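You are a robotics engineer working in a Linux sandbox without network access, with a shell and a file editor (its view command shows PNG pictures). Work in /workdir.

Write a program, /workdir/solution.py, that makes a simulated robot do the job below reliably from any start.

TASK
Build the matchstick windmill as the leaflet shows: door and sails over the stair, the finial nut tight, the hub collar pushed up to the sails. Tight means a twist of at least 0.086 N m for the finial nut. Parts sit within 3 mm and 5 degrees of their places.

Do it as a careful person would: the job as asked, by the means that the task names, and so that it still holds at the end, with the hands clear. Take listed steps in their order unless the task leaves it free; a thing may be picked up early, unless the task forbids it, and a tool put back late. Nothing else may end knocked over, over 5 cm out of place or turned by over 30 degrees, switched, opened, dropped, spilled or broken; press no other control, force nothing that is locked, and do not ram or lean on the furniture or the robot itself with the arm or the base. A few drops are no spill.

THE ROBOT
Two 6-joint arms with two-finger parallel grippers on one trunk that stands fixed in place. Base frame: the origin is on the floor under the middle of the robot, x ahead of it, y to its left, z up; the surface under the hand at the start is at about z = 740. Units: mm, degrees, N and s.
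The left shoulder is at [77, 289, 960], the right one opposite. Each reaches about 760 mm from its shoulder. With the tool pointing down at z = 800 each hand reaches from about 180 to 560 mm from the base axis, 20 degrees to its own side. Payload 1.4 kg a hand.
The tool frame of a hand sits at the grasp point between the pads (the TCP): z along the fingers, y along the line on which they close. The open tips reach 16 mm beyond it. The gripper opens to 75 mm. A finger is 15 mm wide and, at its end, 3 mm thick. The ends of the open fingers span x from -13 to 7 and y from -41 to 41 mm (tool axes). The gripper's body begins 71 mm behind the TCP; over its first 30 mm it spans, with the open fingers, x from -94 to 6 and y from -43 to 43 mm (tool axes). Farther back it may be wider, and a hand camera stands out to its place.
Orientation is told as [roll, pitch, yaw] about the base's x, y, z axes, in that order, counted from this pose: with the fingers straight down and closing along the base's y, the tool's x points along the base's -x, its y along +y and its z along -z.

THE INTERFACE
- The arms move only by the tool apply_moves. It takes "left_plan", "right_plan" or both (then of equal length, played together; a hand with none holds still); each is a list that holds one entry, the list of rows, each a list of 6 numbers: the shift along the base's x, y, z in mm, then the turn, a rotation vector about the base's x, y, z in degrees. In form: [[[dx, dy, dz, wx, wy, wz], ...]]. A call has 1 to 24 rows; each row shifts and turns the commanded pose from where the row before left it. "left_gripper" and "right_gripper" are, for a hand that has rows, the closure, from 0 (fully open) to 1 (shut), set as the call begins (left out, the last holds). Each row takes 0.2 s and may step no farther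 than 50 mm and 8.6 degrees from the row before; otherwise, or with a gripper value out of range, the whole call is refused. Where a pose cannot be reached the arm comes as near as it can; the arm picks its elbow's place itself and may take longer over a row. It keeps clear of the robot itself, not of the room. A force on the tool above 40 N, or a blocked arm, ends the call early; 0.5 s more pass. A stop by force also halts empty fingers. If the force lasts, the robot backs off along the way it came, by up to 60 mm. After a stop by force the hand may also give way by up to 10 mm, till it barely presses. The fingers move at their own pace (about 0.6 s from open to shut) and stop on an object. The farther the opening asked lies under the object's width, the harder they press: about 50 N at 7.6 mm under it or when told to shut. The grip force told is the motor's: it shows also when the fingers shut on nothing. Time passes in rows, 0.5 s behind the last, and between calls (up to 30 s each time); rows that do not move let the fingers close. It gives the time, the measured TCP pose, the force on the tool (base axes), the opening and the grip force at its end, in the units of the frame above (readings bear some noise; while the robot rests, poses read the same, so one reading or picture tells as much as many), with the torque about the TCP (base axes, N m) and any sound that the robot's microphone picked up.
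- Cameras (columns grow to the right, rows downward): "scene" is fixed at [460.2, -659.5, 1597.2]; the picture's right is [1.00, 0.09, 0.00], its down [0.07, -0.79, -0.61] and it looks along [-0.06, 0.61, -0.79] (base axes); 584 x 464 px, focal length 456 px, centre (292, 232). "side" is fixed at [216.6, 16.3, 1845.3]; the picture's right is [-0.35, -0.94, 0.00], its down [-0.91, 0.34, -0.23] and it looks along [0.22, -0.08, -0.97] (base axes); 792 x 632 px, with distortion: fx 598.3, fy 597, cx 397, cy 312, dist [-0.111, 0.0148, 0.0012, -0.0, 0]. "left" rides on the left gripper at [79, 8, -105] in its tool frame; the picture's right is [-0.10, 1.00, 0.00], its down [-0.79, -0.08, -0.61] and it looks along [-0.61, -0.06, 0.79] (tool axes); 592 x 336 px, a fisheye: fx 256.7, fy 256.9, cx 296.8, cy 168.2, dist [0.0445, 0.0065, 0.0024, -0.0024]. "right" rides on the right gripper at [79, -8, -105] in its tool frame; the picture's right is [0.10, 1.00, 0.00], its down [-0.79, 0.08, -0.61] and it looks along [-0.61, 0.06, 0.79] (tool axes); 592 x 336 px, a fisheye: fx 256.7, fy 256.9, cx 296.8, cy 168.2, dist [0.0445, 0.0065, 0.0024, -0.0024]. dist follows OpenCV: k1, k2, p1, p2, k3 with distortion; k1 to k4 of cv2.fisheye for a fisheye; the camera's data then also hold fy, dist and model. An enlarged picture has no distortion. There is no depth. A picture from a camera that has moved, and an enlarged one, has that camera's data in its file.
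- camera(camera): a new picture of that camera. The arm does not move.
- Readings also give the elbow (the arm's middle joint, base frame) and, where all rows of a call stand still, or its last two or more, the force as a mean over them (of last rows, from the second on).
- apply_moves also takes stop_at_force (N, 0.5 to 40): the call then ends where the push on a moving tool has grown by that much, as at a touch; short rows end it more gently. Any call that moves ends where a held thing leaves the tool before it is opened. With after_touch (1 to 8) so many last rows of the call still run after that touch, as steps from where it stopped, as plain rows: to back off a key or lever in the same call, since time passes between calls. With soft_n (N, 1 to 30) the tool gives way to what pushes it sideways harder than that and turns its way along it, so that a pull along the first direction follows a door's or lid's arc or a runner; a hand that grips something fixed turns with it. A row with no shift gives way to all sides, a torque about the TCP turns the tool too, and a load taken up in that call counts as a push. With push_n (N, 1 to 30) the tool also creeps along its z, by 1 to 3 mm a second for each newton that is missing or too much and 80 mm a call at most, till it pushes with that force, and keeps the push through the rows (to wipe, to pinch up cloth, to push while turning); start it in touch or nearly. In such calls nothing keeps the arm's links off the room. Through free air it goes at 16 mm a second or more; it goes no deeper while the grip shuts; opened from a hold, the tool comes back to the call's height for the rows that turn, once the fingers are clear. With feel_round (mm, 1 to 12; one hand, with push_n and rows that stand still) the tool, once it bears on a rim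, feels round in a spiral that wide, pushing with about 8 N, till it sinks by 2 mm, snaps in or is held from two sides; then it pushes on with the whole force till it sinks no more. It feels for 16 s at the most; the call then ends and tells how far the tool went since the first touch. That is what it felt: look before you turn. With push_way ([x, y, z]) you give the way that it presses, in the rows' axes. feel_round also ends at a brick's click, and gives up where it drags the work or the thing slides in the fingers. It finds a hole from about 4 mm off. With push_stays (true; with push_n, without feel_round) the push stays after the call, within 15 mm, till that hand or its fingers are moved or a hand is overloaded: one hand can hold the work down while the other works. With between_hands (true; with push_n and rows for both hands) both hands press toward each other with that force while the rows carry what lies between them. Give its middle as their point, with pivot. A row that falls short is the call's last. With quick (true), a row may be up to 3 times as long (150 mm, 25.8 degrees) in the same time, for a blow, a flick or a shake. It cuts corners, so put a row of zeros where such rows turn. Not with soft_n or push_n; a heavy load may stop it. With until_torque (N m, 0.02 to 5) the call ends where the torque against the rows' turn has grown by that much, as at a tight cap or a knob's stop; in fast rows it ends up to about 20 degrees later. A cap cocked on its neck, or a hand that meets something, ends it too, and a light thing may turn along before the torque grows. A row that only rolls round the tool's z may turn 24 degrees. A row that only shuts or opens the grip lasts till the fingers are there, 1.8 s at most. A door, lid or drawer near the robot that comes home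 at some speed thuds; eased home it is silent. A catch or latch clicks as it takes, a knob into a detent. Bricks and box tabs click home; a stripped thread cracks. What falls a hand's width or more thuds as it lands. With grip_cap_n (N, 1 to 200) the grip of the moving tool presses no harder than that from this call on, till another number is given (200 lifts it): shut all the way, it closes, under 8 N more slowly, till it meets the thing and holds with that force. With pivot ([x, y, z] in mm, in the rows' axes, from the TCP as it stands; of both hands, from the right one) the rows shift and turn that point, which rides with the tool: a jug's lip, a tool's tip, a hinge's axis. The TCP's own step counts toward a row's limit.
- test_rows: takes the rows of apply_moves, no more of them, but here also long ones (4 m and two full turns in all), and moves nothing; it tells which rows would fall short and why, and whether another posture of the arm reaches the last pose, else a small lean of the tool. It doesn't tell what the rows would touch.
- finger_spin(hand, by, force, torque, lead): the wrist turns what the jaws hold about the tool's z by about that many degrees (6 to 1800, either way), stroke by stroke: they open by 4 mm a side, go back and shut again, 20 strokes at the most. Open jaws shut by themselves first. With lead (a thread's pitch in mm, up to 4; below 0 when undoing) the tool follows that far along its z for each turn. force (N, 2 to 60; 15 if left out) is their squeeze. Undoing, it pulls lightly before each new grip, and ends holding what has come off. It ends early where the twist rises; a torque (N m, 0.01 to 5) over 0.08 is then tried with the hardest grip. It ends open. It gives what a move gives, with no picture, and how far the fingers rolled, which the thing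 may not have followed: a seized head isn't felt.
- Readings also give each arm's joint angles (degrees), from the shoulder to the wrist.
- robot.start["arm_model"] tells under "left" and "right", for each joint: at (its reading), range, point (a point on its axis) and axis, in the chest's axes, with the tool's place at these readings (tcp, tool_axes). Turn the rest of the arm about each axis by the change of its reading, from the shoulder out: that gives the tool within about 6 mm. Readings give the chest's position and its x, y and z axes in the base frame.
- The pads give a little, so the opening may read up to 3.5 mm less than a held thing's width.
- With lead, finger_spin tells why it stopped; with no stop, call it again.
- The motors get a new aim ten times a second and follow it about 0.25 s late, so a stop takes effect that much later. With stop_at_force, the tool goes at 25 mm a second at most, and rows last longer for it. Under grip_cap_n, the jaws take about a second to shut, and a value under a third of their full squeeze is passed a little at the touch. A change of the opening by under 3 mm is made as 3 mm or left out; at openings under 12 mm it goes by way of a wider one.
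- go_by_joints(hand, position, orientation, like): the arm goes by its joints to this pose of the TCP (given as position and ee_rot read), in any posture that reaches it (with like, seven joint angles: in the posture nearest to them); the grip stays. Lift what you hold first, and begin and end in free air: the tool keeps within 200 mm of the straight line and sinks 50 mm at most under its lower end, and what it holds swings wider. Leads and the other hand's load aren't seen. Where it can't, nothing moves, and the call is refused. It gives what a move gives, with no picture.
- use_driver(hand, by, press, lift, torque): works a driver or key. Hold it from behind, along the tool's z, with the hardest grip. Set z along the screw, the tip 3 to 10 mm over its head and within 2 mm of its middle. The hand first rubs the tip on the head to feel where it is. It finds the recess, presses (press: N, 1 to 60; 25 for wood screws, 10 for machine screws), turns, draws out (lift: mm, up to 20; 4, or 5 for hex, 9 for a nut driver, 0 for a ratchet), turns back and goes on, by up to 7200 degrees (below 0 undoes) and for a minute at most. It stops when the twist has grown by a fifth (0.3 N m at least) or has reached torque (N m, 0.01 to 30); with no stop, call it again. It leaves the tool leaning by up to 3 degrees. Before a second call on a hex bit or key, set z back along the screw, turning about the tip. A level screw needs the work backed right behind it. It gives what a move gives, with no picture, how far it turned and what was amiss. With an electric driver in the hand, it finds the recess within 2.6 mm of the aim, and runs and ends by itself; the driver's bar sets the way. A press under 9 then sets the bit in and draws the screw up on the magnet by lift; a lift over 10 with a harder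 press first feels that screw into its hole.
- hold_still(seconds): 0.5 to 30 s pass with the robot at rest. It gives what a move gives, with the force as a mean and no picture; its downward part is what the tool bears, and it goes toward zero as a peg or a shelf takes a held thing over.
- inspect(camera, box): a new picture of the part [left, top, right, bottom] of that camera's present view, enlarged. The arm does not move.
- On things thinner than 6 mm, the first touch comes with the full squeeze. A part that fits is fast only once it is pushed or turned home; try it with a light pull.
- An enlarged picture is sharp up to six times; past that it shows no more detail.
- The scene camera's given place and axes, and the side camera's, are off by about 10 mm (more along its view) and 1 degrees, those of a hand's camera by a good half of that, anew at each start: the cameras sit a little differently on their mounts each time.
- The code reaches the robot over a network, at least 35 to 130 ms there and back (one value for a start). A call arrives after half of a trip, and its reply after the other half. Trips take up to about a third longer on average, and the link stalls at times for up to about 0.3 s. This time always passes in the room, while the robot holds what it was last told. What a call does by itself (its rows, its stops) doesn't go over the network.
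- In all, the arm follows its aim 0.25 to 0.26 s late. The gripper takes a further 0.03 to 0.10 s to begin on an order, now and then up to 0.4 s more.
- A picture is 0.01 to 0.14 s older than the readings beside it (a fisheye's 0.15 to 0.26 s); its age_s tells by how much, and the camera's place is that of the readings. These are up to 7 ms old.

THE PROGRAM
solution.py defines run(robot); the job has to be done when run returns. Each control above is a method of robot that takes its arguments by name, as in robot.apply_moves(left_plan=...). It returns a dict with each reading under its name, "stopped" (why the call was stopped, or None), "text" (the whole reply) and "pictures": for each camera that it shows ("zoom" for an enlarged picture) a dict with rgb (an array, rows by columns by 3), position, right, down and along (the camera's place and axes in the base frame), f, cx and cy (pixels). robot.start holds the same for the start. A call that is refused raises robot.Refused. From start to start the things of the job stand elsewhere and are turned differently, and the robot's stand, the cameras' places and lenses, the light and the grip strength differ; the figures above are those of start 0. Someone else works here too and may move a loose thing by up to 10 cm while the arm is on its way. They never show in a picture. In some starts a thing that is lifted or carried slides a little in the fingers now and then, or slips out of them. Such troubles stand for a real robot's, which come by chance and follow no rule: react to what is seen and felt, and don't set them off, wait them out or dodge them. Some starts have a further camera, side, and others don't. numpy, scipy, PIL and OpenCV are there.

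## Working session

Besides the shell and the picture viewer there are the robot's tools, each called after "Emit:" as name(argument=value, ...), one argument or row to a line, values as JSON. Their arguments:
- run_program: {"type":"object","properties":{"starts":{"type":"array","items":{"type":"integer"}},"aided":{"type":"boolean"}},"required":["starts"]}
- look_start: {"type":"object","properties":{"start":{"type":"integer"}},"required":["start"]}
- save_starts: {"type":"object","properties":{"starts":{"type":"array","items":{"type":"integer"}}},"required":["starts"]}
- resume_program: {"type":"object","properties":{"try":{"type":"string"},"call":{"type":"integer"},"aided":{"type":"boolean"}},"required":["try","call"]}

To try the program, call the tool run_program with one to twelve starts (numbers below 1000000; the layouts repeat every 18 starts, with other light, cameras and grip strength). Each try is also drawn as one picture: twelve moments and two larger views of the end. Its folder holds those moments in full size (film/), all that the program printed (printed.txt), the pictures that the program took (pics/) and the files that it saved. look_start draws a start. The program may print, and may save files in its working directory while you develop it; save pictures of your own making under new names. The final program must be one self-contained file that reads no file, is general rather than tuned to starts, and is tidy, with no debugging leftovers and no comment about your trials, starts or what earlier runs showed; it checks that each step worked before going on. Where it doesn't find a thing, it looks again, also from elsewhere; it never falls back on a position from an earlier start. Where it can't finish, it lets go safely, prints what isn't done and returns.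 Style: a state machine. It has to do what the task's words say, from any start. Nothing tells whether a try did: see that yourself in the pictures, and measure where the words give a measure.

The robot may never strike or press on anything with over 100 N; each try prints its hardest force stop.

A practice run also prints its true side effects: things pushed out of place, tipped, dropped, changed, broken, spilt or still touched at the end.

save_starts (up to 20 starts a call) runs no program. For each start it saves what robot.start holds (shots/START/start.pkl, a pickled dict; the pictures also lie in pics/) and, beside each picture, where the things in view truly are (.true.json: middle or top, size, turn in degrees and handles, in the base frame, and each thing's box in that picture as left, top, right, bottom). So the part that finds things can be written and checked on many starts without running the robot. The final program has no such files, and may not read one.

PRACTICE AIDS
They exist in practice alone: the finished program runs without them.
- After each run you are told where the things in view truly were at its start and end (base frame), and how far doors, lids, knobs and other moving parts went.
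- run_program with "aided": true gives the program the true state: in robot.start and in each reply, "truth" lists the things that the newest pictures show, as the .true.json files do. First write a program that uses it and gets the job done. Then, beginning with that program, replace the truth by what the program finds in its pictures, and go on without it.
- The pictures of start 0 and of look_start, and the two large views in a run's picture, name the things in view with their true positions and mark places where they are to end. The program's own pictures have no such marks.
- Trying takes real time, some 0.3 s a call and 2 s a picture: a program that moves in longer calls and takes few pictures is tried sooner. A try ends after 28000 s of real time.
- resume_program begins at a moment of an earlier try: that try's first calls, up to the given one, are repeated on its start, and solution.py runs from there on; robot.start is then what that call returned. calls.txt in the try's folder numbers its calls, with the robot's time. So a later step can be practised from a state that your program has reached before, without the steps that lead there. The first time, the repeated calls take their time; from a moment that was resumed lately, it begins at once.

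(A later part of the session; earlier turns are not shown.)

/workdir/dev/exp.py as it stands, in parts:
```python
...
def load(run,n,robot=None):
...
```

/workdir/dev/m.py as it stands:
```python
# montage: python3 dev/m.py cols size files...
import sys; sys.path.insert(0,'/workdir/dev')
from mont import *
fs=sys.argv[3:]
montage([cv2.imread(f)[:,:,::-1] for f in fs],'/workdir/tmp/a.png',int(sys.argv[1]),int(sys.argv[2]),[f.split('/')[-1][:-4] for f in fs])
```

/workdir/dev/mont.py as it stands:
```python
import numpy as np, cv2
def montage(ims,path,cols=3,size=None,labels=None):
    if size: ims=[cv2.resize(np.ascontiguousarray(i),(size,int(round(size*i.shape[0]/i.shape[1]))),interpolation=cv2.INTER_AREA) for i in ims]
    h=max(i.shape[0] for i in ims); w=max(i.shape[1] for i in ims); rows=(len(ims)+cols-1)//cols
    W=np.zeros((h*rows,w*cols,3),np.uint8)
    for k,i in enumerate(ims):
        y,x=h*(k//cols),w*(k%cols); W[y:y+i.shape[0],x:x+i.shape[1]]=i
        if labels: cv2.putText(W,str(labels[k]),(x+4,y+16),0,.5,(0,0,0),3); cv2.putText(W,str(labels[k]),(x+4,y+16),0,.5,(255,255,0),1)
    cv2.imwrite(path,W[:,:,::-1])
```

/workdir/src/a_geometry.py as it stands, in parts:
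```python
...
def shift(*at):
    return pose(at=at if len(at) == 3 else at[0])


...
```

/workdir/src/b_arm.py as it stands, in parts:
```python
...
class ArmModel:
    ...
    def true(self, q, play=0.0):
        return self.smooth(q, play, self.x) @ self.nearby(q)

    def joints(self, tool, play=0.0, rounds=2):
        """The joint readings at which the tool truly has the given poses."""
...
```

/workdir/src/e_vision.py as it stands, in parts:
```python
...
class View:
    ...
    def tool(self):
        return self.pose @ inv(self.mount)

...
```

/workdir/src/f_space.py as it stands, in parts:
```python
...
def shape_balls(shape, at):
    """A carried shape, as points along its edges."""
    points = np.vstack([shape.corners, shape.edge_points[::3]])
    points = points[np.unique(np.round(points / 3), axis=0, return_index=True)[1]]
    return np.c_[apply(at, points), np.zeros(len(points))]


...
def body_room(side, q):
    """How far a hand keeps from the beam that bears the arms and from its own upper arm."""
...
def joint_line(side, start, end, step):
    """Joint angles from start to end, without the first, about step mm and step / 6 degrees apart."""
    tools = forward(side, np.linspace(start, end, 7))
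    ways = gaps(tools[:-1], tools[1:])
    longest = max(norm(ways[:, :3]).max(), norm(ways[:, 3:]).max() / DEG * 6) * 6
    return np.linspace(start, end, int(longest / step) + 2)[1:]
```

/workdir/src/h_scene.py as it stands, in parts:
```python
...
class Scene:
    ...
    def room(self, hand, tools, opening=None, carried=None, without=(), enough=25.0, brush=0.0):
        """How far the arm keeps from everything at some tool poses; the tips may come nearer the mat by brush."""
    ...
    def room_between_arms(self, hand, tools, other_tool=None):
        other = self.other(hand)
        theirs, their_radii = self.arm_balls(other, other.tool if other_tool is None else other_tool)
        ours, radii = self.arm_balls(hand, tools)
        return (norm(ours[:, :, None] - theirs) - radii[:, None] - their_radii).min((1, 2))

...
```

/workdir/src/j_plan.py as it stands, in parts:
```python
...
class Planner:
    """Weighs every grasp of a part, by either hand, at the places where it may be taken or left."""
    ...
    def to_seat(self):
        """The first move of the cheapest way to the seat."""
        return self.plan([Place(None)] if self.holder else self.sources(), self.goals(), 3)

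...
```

```bash
cd /workdir && export OMP_NUM_THREADS=1 && cd runs/037_start8/o && python3 /workdir/dev/m.py 4 390 0085_* 0089_* 0094_* 0100_conf* 0394_* 0445_* 0452_* 0391_load1* 0506* 0440_joint1*; sed -n 165,190p ../log.txt | cut -c1-150
```

```text
305 == take head 495s
311  confirm [1.4 -0.4 0.1|0.0 0.1 -0.1] s0.83 c2.0 cam 0.78/35
312  missed [-0.0 -1.6 0.1|0.2 -0.1 0.1]
313  closed 39.6 40
315  load [-2.1 0.6 -0.4|-0.1 1.0 0.4] s0.69 c1.7 n1 cam 0.78/29
315 == plan head 511s
315  plan RLL cost 35.2 w 40 open None 56 lean 41 q [ 31.  56.  74.  29. 123.  59.]
315 == set_down head 512s
315 !! the right arm finds no free way route<travel<set_down<set_down<run
315 == recover head 512s
317 == plan head 515s
317  plan RLL cost 38.2 w 40 open None 56 lean 41 q [ 31.  56.  74.  29. 123.  59.]
317 == set_down head 516s
317 !! the right arm finds no free way route<travel<set_down<set_down<run
317 == recover head 516s
319 == plan head 518s
319  plan RLL cost 41.2 w 40 open None 56 lean 41 q [ 31.  56.  74.  29. 123.  59.]
319 == set_down head 519s
319 !! the right arm finds no free way route<travel<set_down<set_down<run
319 == recover head 519s
322 == plan head 524s
322  plan RLL cost 44.2 w 40 open None 56 lean 41 q [ 31.  56.  74.  29. 123.  59.]
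322 == set_down head 524s
324  load [-0.8 -0.1 0.3|0.0 0.0 -0.4] s0.64 c2.0 n1 cam 0.85/174
329  confirm [-0.1 -0.4 -0.1|0.0 0.0 0.3] s0.78 c1.6 cam 0.82/129
329 == plan head 537s
```

View /workdir/tmp/a.png

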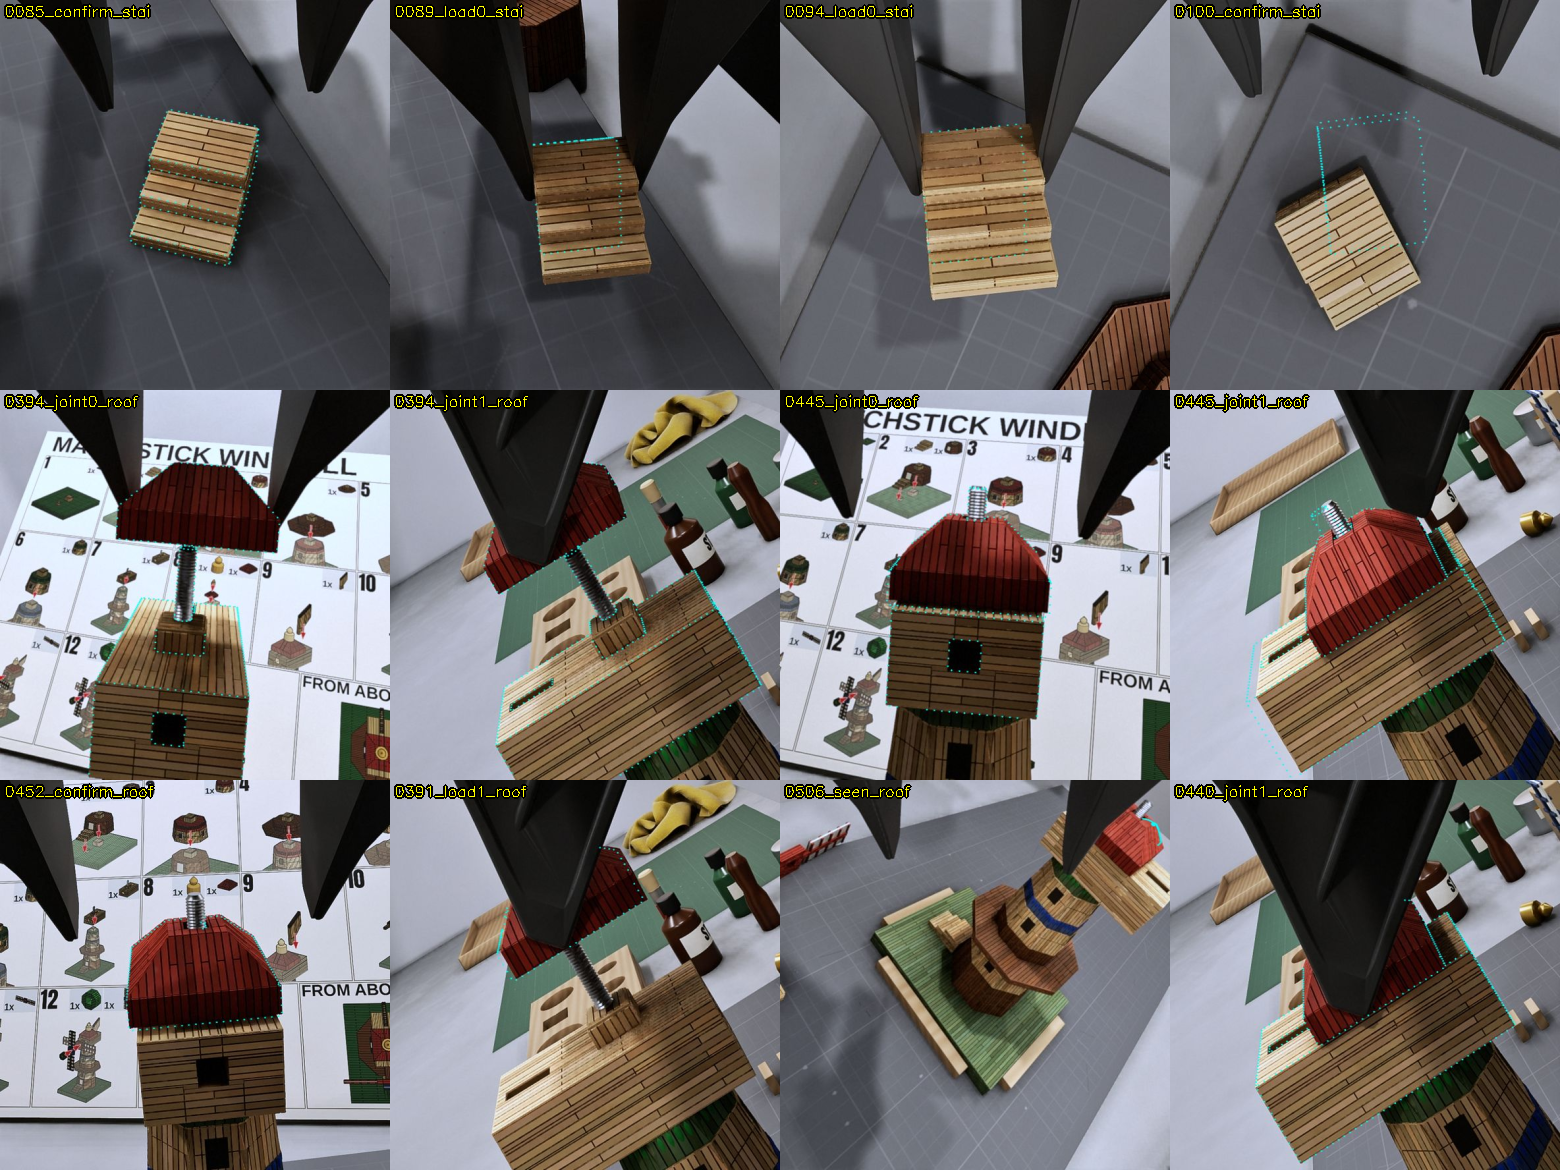

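```bash
cd /workdir && export OMP_NUM_THREADS=1 OPENBLAS_NUM_THREADS=1 && df -h /workdir | tail -1; du -sh runs runs/037_start8 runs/037_start8/*; ls runs/037_start8/pics | sed -n '8,14p'; python3 - <<'E'
import sys; sys.path.insert(0,'/workdir/dev')
from exp import *
job,st=load('037_start8',317); S=job.scene; h=S.hands[1]; pl=Planner(S,job.part); m=pl.to_seat()
goal=shift(LIFT*Z)@m.target@inv(h.load.pose); print(h.q/DEG,h.model.joints(goal)/DEG,goal[:3,3],h.tool[:3,3])
c=shape_balls(h.load.part.shape,h.load.pose)
qs=np.vstack([h.q,joint_line(h.side,h.q,h.model.joints(goal),30)]); T=h.model.true(qs)
print(S.room(h,T,None,c),S.room_between_arms(h,T),body_room(h.side,qs))
E
```

```text
/dev/vda        252G  3.0G   79G   4% /
1.2G	runs
000_side.png
003_zoom.json
003_zoom.png
004_zoom.json
004_zoom.png
005_zoom.json
005_zoom.png
[  3.9  53.3  75.6  16.  103.9  24.2] [ 30.9  52.6  71.7  34.6 122.7  59.2] [522.9 -72.6 809.1] [ 603.7 -280.7  796.3]
[15.7 17.7 12.2 14.5 23.5 25.  25.  25.  25. ] [507.2 500.1 492.9 483.3 472.2 458.9 441.2 414.5 387. ] [279.2 279.6 279.8 280.1 280.2 276.3 265.4 253.4 240.4]
```

```bash
cd /workdir; wc -l src/*.py dev/*.py; cat solution.py
```

```text
   109 src/a_geometry.py
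   169 src/b_arm.py
   137 src/c_shapes.py
   116 src/d_kit.py
   353 src/e_vision.py
    98 src/f_space.py
   217 src/g_hand.py
   331 src/h_scene.py
   216 src/i_parts.py
   191 src/j_plan.py
   347 src/k_find.py
   181 src/l_work.py
   173 src/m_screw.py
   163 src/n_job.py
    35 dev/basic.py
    15 dev/cams3.py
    61 dev/dims.py
     4 dev/ed.py
    32 dev/errfit.py
     2 dev/ex.py
    96 dev/exp.py
   174 dev/exp_old.py
    19 dev/fitk.py
    50 dev/gen.py
    51 dev/grid0.py
    55 dev/grid1.py
    47 dev/grid2.py
    61 dev/kin.py
    28 dev/kin0.py
     5 dev/m.py
     9 dev/mont.py
    13 dev/plot.py
     7 dev/t1.py
    14 dev/t10.py
    17 dev/t11.py
    24 dev/t12.py
    13 dev/t13.py
    13 dev/t14.py
     6 dev/t15.py
     9 dev/t16.py
     9 dev/t17.py
    13 dev/t2.py
     8 dev/t3.py
    24 dev/t4.py
    36 dev/t5.py
    28 dev/t5b.py
    13 dev/t6.py
    19 dev/t7.py
    22 dev/t8.py
    21 dev/t9.py
    32 dev/tf.py
    12 dev/tf1.py
    28 dev/truth.py
  3926 total
import sys; sys.path.insert(0,'/workdir/dev')
from exp import *
def run(robot): drive(robot)
```

```bash
cd /workdir; cat src/a_geometry.py src/b_arm.py | head -420
```

```text
import collections
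import contextlib
import copy
import itertools

import cv2
import numpy as np
from scipy.linalg import block_diag
from scipy.optimize import least_squares
from scipy.spatial import ConvexHull
from scipy.spatial.transform import Rotation

# ----------------------------------------------------------------------------
# Rigid motions (mm and radians; a pose is a 4 x 4 matrix, or a stack of them)
# ----------------------------------------------------------------------------

X, Y, Z = np.eye(3)
DEG = np.pi / 180
DOWN = np.diag([-1.0, 1.0, -1.0])


def unit(v):
    return v / (np.linalg.norm(v, axis=-1, keepdims=True) + 1e-12)


def norm(v):
    return np.linalg.norm(v, axis=-1)


def turn(axis, angle):
    """Rotation by angle (a number or an array) about a unit axis."""
    cross = np.array([[0, -axis[2], axis[1]], [axis[2], 0, -axis[0]], [-axis[1], axis[0], 0]])
    angle = np.asarray(angle, float)[..., None, None]
    return np.eye(3) + np.sin(angle) * cross + (1 - np.cos(angle)) * (cross @ cross)


def expm(vector):
    return turn(unit(vector), norm(vector))


def rotvec(rot):
    return Rotation.from_matrix(rot).as_rotvec()


def pose(rot=np.eye(3), at=(0, 0, 0)):
    rot, at = np.asarray(rot, float), np.asarray(at, float)
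    out = np.zeros(np.broadcast_shapes(rot.shape[:-2], at.shape[:-1]) + (4, 4))
    out[..., :3, :3], out[..., :3, 3], out[..., 3, 3] = rot, at, 1
    return out


def shift(*at):
    return pose(at=at if len(at) == 3 else at[0])


def inv(p):
    rot = np.swapaxes(p[..., :3, :3], -1, -2)
    return pose(rot, -(rot @ p[..., :3, 3:])[..., 0])


def apply(p, points):
    return np.asarray(points, float) @ np.swapaxes(p[..., :3, :3], -1, -2) + (
        p[:3, 3] if p.ndim == 2 else p[..., None, :3, 3])


def about(centre, rot):
    """The motion that turns by rot about the point centre."""
    return pose(rot, centre - rot @ centre)


def gap(a, b):
    """Shift and rotation vector that lead from pose a to pose b."""
    return np.r_[b[:3, 3] - a[:3, 3], rotvec(b[:3, :3] @ a[:3, :3].T)]


def moved(p, step):
    """Pose p shifted by step[:3] and turned about its own origin by step[3:]."""
    return pose(expm(step[3:]) @ p[:3, :3], p[:3, 3] + step[:3])


def spread(mm, degrees):
    """Covariance of a pose whose place and turn are known so well, along and about x, y and z."""
    return np.diag(np.r_[np.ones(3) * mm, np.ones(3) * DEG * np.asarray(degrees)] ** 2)


def carried(doubt, lever):
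    """A pose's covariance as it shows at a point that lies by lever from its origin."""
    slopes = np.eye(6)
    slopes[:3, 3:] = np.cross(np.eye(3), lever).T
    return slopes @ doubt @ slopes.T


def aligning(a, b):
    """The least rotation that takes direction a to direction b."""
    a, b = unit(np.asarray(a, float)), unit(np.asarray(b, float))
    axis = np.cross(a, b)
    if norm(axis) < 1e-9:
        axis = np.cross(a, X if abs(a[0]) < 0.9 else Y)
    return turn(unit(axis), np.arccos(np.clip(a @ b, -1, 1)))


def meet_level(eyes, rays, height):
    """Where falling rays from some eyes come down to a height."""
    return eyes + rays * (height - eyes[..., 2:]) / np.minimum(rays[..., 2:], -1e-3)


def tool_axes(heading, lean, roll=0.0):
    """Tool axes: fingers down, rolled, leant forward and turned to a heading."""
    return turn(Z, heading) @ turn(Y, -np.asarray(lean)) @ DOWN @ turn(Z, roll)
from a_geometry import *

# ----------------------------------------------------------------------------
# The arms: kinematics, and how their true places differ from the readings
# ----------------------------------------------------------------------------

SIDES = {"left": 1, "right": -1}
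LOWEST = np.radians([-148, -88, 14, -88, 2, -118])
HIGHEST = np.radians([173, 118, 175, 88, 178, 118])
UPPER_ARM, FOREARM, CRANK = 264.0, np.hypot(245, 60), np.arctan2(60, 245)
WRIST, REACH, OFFSET = 74.0, 166.3, 44.0


def shoulder(side):
    return np.array([60.0, 300.0 * side, 960.0])


def links(side, q):
    """Poses of the six links, each on its joint's axis, and of the tool."""
    steps = [pose(turn(Z, -side * q[..., 0]), shoulder(side)),
             pose(turn(Y, q[..., 1]), (20, 0, 0)),
             pose(turn(Y, q[..., 2] - np.pi / 2), (0, 0, UPPER_ARM)),
             pose(turn(Y, q[..., 3]), (245, 0, 60)),
             pose(turn(Z, side * (q[..., 4] - np.pi / 2)), (WRIST, 0, 0)),
             pose(turn(X, -side * q[..., 5])),
             pose(turn(Y, np.pi / 2), (REACH, 0, -OFFSET))]
    return list(itertools.accumulate(steps, np.matmul))


def forward(side, q):
    return links(side, q)[-1]


def inverse(side, tool):
    """Joint angles for tool poses, elbow up; out of reach, the elbow comes out past its limit."""
    rot, along = tool[..., :3, :3], tool[..., :3, 2]
    wrist = tool[..., :3, 3] - REACH * along - OFFSET * rot[..., 0] - shoulder(side)
    heading = np.arctan2(wrist[..., 1], wrist[..., 0])
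    local = (turn(Z, -heading) @ along[..., None])[..., 0]
    pitch = (np.arctan2(-local[..., 2], local[..., 0]) + np.pi / 2) % (2 * np.pi) - np.pi / 2
    swing = np.arcsin(np.clip(local[..., 1], -1, 1))
    out = norm(wrist[..., :2]) - WRIST * np.cos(pitch) - 20
    up = wrist[..., 2] + WRIST * np.sin(pitch)
    cosine = (out ** 2 + up ** 2 - UPPER_ARM ** 2 - FOREARM ** 2) / (2 * UPPER_ARM * FOREARM)
    bend = np.arccos(np.clip(cosine, -1, 1)) - np.maximum(cosine - 1, 0)
    lift = np.arctan2(out, up) - np.arctan2(FOREARM * np.sin(bend),
                                            UPPER_ARM + FOREARM * np.cos(bend))
    rest = np.swapaxes(turn(Z, heading) @ turn(Y, pitch) @ turn(Z, swing), -1, -2) @ rot
    return np.stack([-side * heading, lift, bend + CRANK, pitch - lift - bend - CRANK + np.pi / 2,
                     side * swing + np.pi / 2,
                     -side * np.arctan2(rest[..., 2, 1], rest[..., 1, 1])], -1)


def slack(q):
    """How far the joints are from their limits, in degrees; the stretched elbow counts less."""
    room = np.minimum(q - LOWEST, HIGHEST - q) / DEG
    return np.minimum(room.min(-1), (q[..., 2] - LOWEST[2]) / DEG - 15)


def joint_axes(side, frames):
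    """Directions of the six joint axes and points on them."""
    own = np.array([-side * Z, Y, Y, Y, side * Z, -side * X])
    frames = np.stack(frames[:6], -3)
    return (frames[..., :3, :3] @ own[..., None])[..., 0], frames[..., :3, 3]


def jacobian(side, q, point):
    """Shift of a point on the tool and turn of the tool for a turn of each joint."""
    axes, origins = joint_axes(side, links(side, q))
    return np.vstack([np.cross(axes, point - origins).T, axes.T])


def weight_torques(side, q):
    """Rough torques of the arm's own weight on its joints, in N m."""
    frames = links(side, q)
    axes, origins = joint_axes(side, frames)
    torques = np.zeros(q.shape)
    for link, mass, centre in ((1, 1.2, (0, 0, 132)), (2, 1.0, (122, 0, 55)), (3, 0.45, (60, 0, 20)),
                               (4, 0.35, (20, 0, 0)), (6, 0.7, (-35, 0, -95))):
        levers = apply(frames[link], [centre]) - origins
        share = (np.cross(levers, -0.00981 * mass * Z) * axes).sum(-1)
        torques += share * (np.arange(6) <= link)
    return torques


def small_motion(x):
    """The pose of shift x[:3] and rotation vector x[3:]; x may be a stack."""
    rot = Rotation.from_rotvec(x[..., 3:].reshape(-1, 3)).as_matrix()
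    return pose(rot.reshape(x.shape[:-1] + (3, 3)), x[..., :3])


def gaps(a, b):
    """As gap, for stacks of poses."""
    rot = b[..., :3, :3] @ np.swapaxes(a[..., :3, :3], -1, -2)
    turns = rotvec(rot.reshape(-1, 3, 3)).reshape(rot.shape[:-1])
    return np.concatenate([b[..., :3, 3] - a[..., :3, 3], turns], -1)


class ArmModel:
    """Where the tool truly is for given readings, learnt from the pictures of its camera.

    The unknowns are the stand's offset, the joints' offsets, their give under load, their
    backlash and the tool's offset. play tells, from -1 to 1, to which side each backlash is taken up.
    """

    BACKLASH = np.radians([0.12, 0.1, 0.08, 0.4, 0.28, 0.3])
    USUAL = np.r_[np.zeros(12), np.radians([0.0, 0.03, 0.0, 0.7, 2.0, 1.0]), BACKLASH, np.zeros(6)]
    SPREAD = np.r_[30, 30, 8, np.radians([1.2, 1.2, 3, 1, 1, 1.5, 2.5, 2.5, 2.5]),
                   np.radians([0.01, 0.1, 0.2, 1.0, 1.5, 1.5]), BACKLASH / 2, 2, 2, 2, [0.8 * DEG] * 3]
    SCATTER = spread(0.5, 0.13)

    def __init__(self, side):
        self.side, self.x = side, self.USUAL.copy()
        self.doubt = np.diag(self.SPREAD ** 2)
        self.sightings = []
        self.latest = np.zeros(6), np.zeros(6)

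    def ends(self, x):
        base = shift(shoulder(self.side))
        return base @ small_motion(x[..., :6]) @ inv(base), small_motion(x[..., 24:])

    def bend(self, q, play, x):
        return x[..., 6:12] + x[..., 12:18] * weight_torques(self.side, q) - x[..., 18:24] * play

    def smooth(self, q, play, x):
        stand, offset = self.ends(x)
        return stand @ forward(self.side, q + self.bend(q, play, x)) @ offset

    def nearby(self, q):
        """What the smooth model missed in the latest picture, fading with the distance from it."""
        seen_at, missed = self.latest
        return small_motion(missed * np.exp(-(norm(q - seen_at)[..., None] / (30 * DEG)) ** 2))

    def true(self, q, play=0.0):
        return self.smooth(q, play, self.x) @ self.nearby(q)

    def joints(self, tool, play=0.0, rounds=2):
        """The joint readings at which the tool truly has the given poses."""
        stand, offset = self.ends(self.x)
        q = inverse(self.side, inv(stand) @ tool @ inv(offset)) - self.x[6:12]
        for _ in range(rounds):
            bent = inverse(self.side, inv(stand) @ tool @ inv(offset @ self.nearby(q)))
            q = bent - self.bend(q, play, self.x)
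        return q

    def slopes(self, q, play):
        steps = np.diag(self.SPREAD) * 1e-3
        changed = self.smooth(q[:, None], play[:, None], self.x + steps)
        return np.swapaxes(gaps(self.smooth(q, play, self.x)[:, None], changed), 1, 2) / steps.sum(0)

    def uncertainty(self, q, play):
        slopes = self.slopes(q[None], play[None])[0]
        return slopes @ self.doubt @ slopes.T + self.SCATTER

    def learn(self, q, play, tool, doubt):
        """Takes in that the tool was seen at a pose, with the given covariance."""
        self.sightings.append((q, play, tool, np.linalg.inv(doubt + self.SCATTER)))
        qs, plays, tools, weights = (np.array(a) for a in zip(*self.sightings[-80:]))
        for step in range(3):
            slopes, misses = self.slopes(qs, plays), gaps(self.smooth(qs, plays, self.x), tools)
            trust = 1 / (1 + np.einsum("ni,nij,nj->n", misses, weights, misses) / 30)
            trust[-1] = trust[-1] if step else 1
            weighted = np.swapaxes(slopes, 1, 2) @ (weights * trust[:, None, None])
            self.doubt = np.linalg.inv((weighted @ slopes).sum(0) + np.diag(self.SPREAD ** -2))
            pull = (weighted @ misses[..., None]).sum(0)[:, 0]
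            self.x += self.doubt @ (pull - (self.x - self.USUAL) / self.SPREAD ** 2)
        modelled = self.smooth(q, play, self.x)
        better = moved(modelled, self.SCATTER @ weights[-1] @ gap(modelled, tool))
        self.latest = q, gap(np.eye(4), inv(modelled) @ better)
```

```bash
cd /workdir; cat src/c_shapes.py src/d_kit.py
```

```text
from b_arm import *

# ----------------------------------------------------------------------------
# Shapes: unions of convex solids, each of one material
# ----------------------------------------------------------------------------

(WOOD, BROWN, RED, GREEN, BLUE, BRASS, STEEL, WHITE, DARK, BEECH, RIM, MAT, TABLE, BLACK,
 OTHER) = range(15)


class Shape:
    """A union of convex solids, with points along their edges and a ray caster."""

    def __init__(self, solids, spacing=2.0):
        self.solids = solids
        planes, self.first, self.faces, ends, sides = [], [], [], [], []
        start = 0
        for corners, _ in solids:
            hull = ConvexHull(corners)
            own = np.unique(hull.equations.round(6) + 0.0, axis=0)
            on = np.abs(corners @ own[:, :3].T + own[:, 3]) < 1e-3
            for i, j in itertools.combinations(range(len(own)), 2):
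                shared = np.flatnonzero(on[:, i] & on[:, j])
                if len(shared) == 2:
                    ends.append(start + shared)
                    sides.append((len(planes) + i, len(planes) + j))
            self.first.append(len(planes))
            planes.extend(own)
            start += len(corners)
        self.corners = np.vstack([corners for corners, _ in solids])
        self.normals, self.offsets = np.array(planes)[:, :3], np.array(planes)[:, 3]
        self.materials = np.array([material for _, material in solids])
        self.owner = np.repeat(np.arange(len(solids)), np.diff(self.first + [len(planes)]))
        self.low, self.high = self.corners.min(0), self.corners.max(0)
        self.centre = (self.low + self.high) / 2
        self.radius = norm(self.corners - self.centre).max()

        ends, sides = np.array(ends), np.array(sides)
        span = self.corners[ends[:, 1]] - self.corners[ends[:, 0]]
        count = np.where(norm(span) < 0.8, 0, np.clip(np.round(norm(span) / spacing), 1, 150))
        edge = np.repeat(np.arange(len(ends)), count.astype(int))
        self.share = np.concatenate([(np.arange(n) + 0.5) / n for n in count if n])[:, None]
        self.ends, self.sides = ends[edge], sides[edge]
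        self.edge_points = self.corners[self.ends[:, 0]] + self.share * span[edge]
        self.edge_steps = span[edge] / count[edge, None]

    def distance(self, points):
        """How far points lie outside the shape, at least; negative inside."""
        return np.maximum.reduceat(points @ self.normals.T + self.offsets, self.first, axis=1).min(1)

    def cast(self, origin, rays):
        """Distance to the first hit of each unit ray (inf for none) and the plane that is hit."""
        depth, plane = np.full(len(rays), np.inf), np.zeros(len(rays), int)
        to_centre = self.centre - origin
        near = np.flatnonzero(norm(np.cross(rays, to_centre)) < self.radius)
        if len(near):
            slope = (rays[near] @ self.normals.T).astype(np.float32)
            slope[slope == 0] = 1e-9
            reach = -(self.normals @ origin + self.offsets).astype(np.float32) / slope
            entering = np.where(slope < 0, reach, -np.inf)
            enter = np.maximum.reduceat(entering, self.first, axis=1)
            leave = np.minimum.reduceat(np.where(slope > 0, reach, np.inf), self.first, axis=1)
            enter[(enter > leave) | (enter < 0)] = np.inf
            depth[near] = enter.min(1)
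            first_hit = self.owner == enter.argmin(1)[:, None]
            plane[near] = np.where(first_hit, entering, -np.inf).argmax(1)
        return depth, plane


class Skin:
    """For each of many ways to look at a shape: points spread evenly over its outline, and their materials."""

    HEIGHTS = np.linspace(-0.99, 0.99, 150)
    WAYS = np.c_[np.sqrt(1 - HEIGHTS[:, None] ** 2) * turn(Z, np.arange(150) * 2.4)[:, :2, 0], HEIGHTS]

    def __init__(self, shape, count=120):
        lattice = np.c_[(np.arange(377) + 0.5) / 377, np.arange(377) * 0.618034 % 1]
        points, materials, areas = [], [], []
        for way in self.WAYS:
            offsets = shape.corners - shape.centre
            axes = np.linalg.svd(offsets - np.outer(offsets @ way, way), full_matrices=False)[2][:2]
            low, size = (offsets @ axes.T).min(0), np.ptp(offsets @ axes.T, axis=0)
            rays = unit(3000 * way + (low + lattice * size) @ axes)
            depth, plane = shape.cast(shape.centre - 3000 * way, rays)
            hits = np.flatnonzero(depth < np.inf)
            areas.append(size.prod() * len(hits) / len(lattice))
            hits = hits[np.arange(count) * len(hits) // count]
            points.append(shape.centre - 3000 * way + depth[hits, None] * rays[hits])
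            materials.append(shape.materials[shape.owner[plane[hits]]])
        self.points, self.materials, self.areas = np.float32(points), np.array(materials), np.array(areas)
        some = np.random.default_rng(0).integers((len(points), count), size=(220, 2)).T
        self.samples, self.sample_materials = self.points[tuple(some)], self.materials[tuple(some)]


class Body:
    """A shape at a pose."""

    def __init__(self, shape, at):
        self.shape, self.pose = shape, at

    @property
    def centre(self):
        return apply(self.pose, self.shape.centre)


def cast(eye, rays, bodies):
    """Range, material, surface normal and number of the body that each ray from an eye meets first."""
    depth, material = np.full(len(rays), np.inf), np.full(len(rays), OTHER)
    normal, number = np.zeros((len(rays), 3)), np.full(len(rays), -1)
    for k, body in enumerate(bodies):
        shape, rot = body.shape, body.pose[:3, :3]
        reach, plane = shape.cast((eye - body.pose[:3, 3]) @ rot, rays @ rot)
        nearer = reach < depth
        depth[nearer], number[nearer] = reach[nearer], k
        material[nearer] = shape.materials[shape.owner[plane[nearer]]]
        normal[nearer] = shape.normals[plane[nearer]] @ rot.T
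    return depth, material, normal, number


def box(xs, ys, zs, material):
    """A box; a single number stands for a width about zero."""
    spans = [(-s / 2, s / 2) if np.isscalar(s) else s for s in (xs, ys, zs)]
    return np.array(list(itertools.product(*spans)), float), material


def stack(sides, levels, material, at=(0, 0)):
    """A convex solid through regular polygons, given as (height, width across flats)."""
    angles = (np.arange(sides) + 0.5) * 2 * np.pi / sides
    ring = np.c_[np.cos(angles), np.sin(angles)] / np.cos(np.pi / sides) / 2
    return np.vstack([np.c_[ring * width + at, np.full(sides, z)] for z, width in levels]), material


def placed(p, solids):
    return [(apply(p, corners), material) for corners, material in solids]


LAID = pose(turn(Y, 90 * DEG))      # takes a solid's z axis to x
from c_shapes import *

# ----------------------------------------------------------------------------
# The kit. Each part is described as it stands in the finished mill, whose front faces -x.
# ----------------------------------------------------------------------------

BOARD_SIZE, BOARD_THICKNESS = np.array([300.0, 840.0]), 12.0
GROUND_SIZE = np.array([136.0, 116.0, 12.0])


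def peg(z, width=16.0, height=11.0, at=(0, 0)):
    return stack(4, [(z, width), (z + height - 1, width), (z + height, width - 2)], WOOD, at)


def socket(width=16.5, at=(0, 0)):
    return stack(4, [(-0.1, width), (1, width)], DARK, at)


def panel(low, high, width, zs, material, quarter=0):
    """A thin panel on a wall of a tier that tapers from width low to width high."""
    corners = [(-(low + (high - low) * z / 30) / 2 - depth, y, z)
               for y in (-width / 2, width / 2) for z in zs for depth in (0.1, -0.5)]
    return np.array(corners) @ turn(Z, quarter * 90 * DEG).T, material


def door_tier_solids():
    return [stack(8, [(0, 60), (30, 55)], BROWN), peg(30), socket(),
            panel(60, 55, 13.5, (11.3, 28.5), WHITE)]


def tier_solids(low, band):
    high, between = low - 5, low - 5 * 21.7 / 30
    return [stack(8, [(0, low), (21.7, between)], WOOD), stack(8, [(21.7, between), (30, high)], band),
            peg(30), socket()] + [panel(low, high, 6.5, (7, 17), DARK, k) for k in range(4)]


def gallery_solids():
    return [stack(8, [(0, 84), (5, 84)], BROWN), stack(8, [(5, 49), (18, 49)], BROWN), peg(18), socket()]


def stair_solids():
    return [box((-16, 16), 24, (0, 4.2), WOOD), box((-8, 16), 24, (4.2, 8.6), WOOD),
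            box((0, 16), 24, (8.6, 13), WOOD), socket(9.5, (8, 0))]


def head_solids():
    return [box((-30, 45), 40, (0, 26), WOOD), peg(26, 15, 8.6), socket(),
            stack(12, [(34.6, 5.5), (57.5, 5.5)], STEEL), box((26, 41), 5.3, (25, 26.1), DARK),
            box((-30.1, -29), 8.4, (11.2, 19.6), DARK)]


def roof_solids():
    return [stack(4, [(0, 44), (9, 44), (22, 18)], RED), box(6.5, 6.5, (21, 22.1), DARK), socket(15.5)]


def nut_solids():
    ball = [(18 + 5.2 * np.sin(a), 10.4 * np.cos(a)) for a in np.radians([-70, -35, 0, 30])]
    return [stack(20, [(0, 17.8), (12, 17.8)], BRASS), stack(12, ball + [(25.3, 1)], BRASS),
            stack(12, [(-0.1, 6), (1, 6)], DARK)]


def vane_solids():
    outline = [(-7.5, 13), (8, 13), (26.5, 27), (26.5, 53), (-7.5, 39)]
    return [(np.array([(x, y, z) for x, z in outline for y in (-2.5, 2.5)], float), WOOD),
            box(15, 5, (0, 13), WOOD)]


def shaft_solids():
    return placed(LAID, [stack(4, [(-45.5, 6), (-44.5, 8), (18, 8), (19, 6)], WOOD),
                         stack(4, [(-16, 16), (0, 16)], BROWN)])


def sail_solids(colour):
    solids = [box(7, 23.5, 23.5, colour), box(7.2, 9.3, 9.3, DARK), box(5, 132, 4.3, colour)]
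    for sign in (-1, 1):
        solids.append(box(2, (sign * 21.3, sign * 65.9), 23.6, WHITE))
        for y in np.linspace(22.4, 64.8, 5):
            solids.append(box(3.5, (sign * y - 1.2, sign * y + 1.2), 24, colour))
    return solids


def collar_solids():
    return placed(LAID, [stack(8, [(-6, 22), (6, 22)], GREEN)]) + [box(12.2, 8.4, 8.4, DARK)]


def ground_solids():
    solids = [box(*GROUND_SIZE[:2], (0, 12), GREEN), peg(12, at=(10, 0)), peg(12, 9, 7, at=(-30, 0))]
    for sign in (-1, 1):
        solids += [box((sign * 68.5, sign * 77.5), 82, (0, 8), BEECH),
                   box(96, (sign * 58.5, sign * 67.5), (0, 8), BEECH)]
    return solids


def board_solids():
    """The board with its mat, and the table round it; the origin is the middle of the mat."""
    return [box(*BOARD_SIZE, (-0.1, 0), MAT), box(*BOARD_SIZE, (-BOARD_THICKNESS, -0.1), RIM),
            box(900, 2000, (-40, -BOARD_THICKNESS), TABLE)]


def holder_solids():
    """The blocks on the board in which the sails and the vane come."""
    return [box((-109.4, -90.6), (-293.7, -256.3), (0, 26), BEECH),
            box((46, 74.4), (-374.4, -355.6), (0, 13), BEECH),
            box((-25, -18.5), (-285, -265), (0, 11.6), BEECH),
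            box((-11, -4.5), (-285, -265), (0, 11.6), BEECH)]


# A finger's sections in the tool's frame, from its tip back: z, least x, inner and outer face.
FINGER = [(16, -6.9, 0.05, 2.6), (-9.8, -27.7, 0.75, 7.0), (-45.8, -64.2, 3.8, 21.7), (-62, -64.2, 3.8, 21.7)]
PALM = box((-96, 8), 92, (-200, -58), BLACK)


def finger_solids(opening):
    return [(np.array([(x, sign * (opening / 2 + y), z) for z, back, inner, outer in pair
                       for x in (back, 6) for y in (inner, outer)]), BLACK)
            for sign in (-1, 1) for pair in itertools.pairwise(FINGER)]
```

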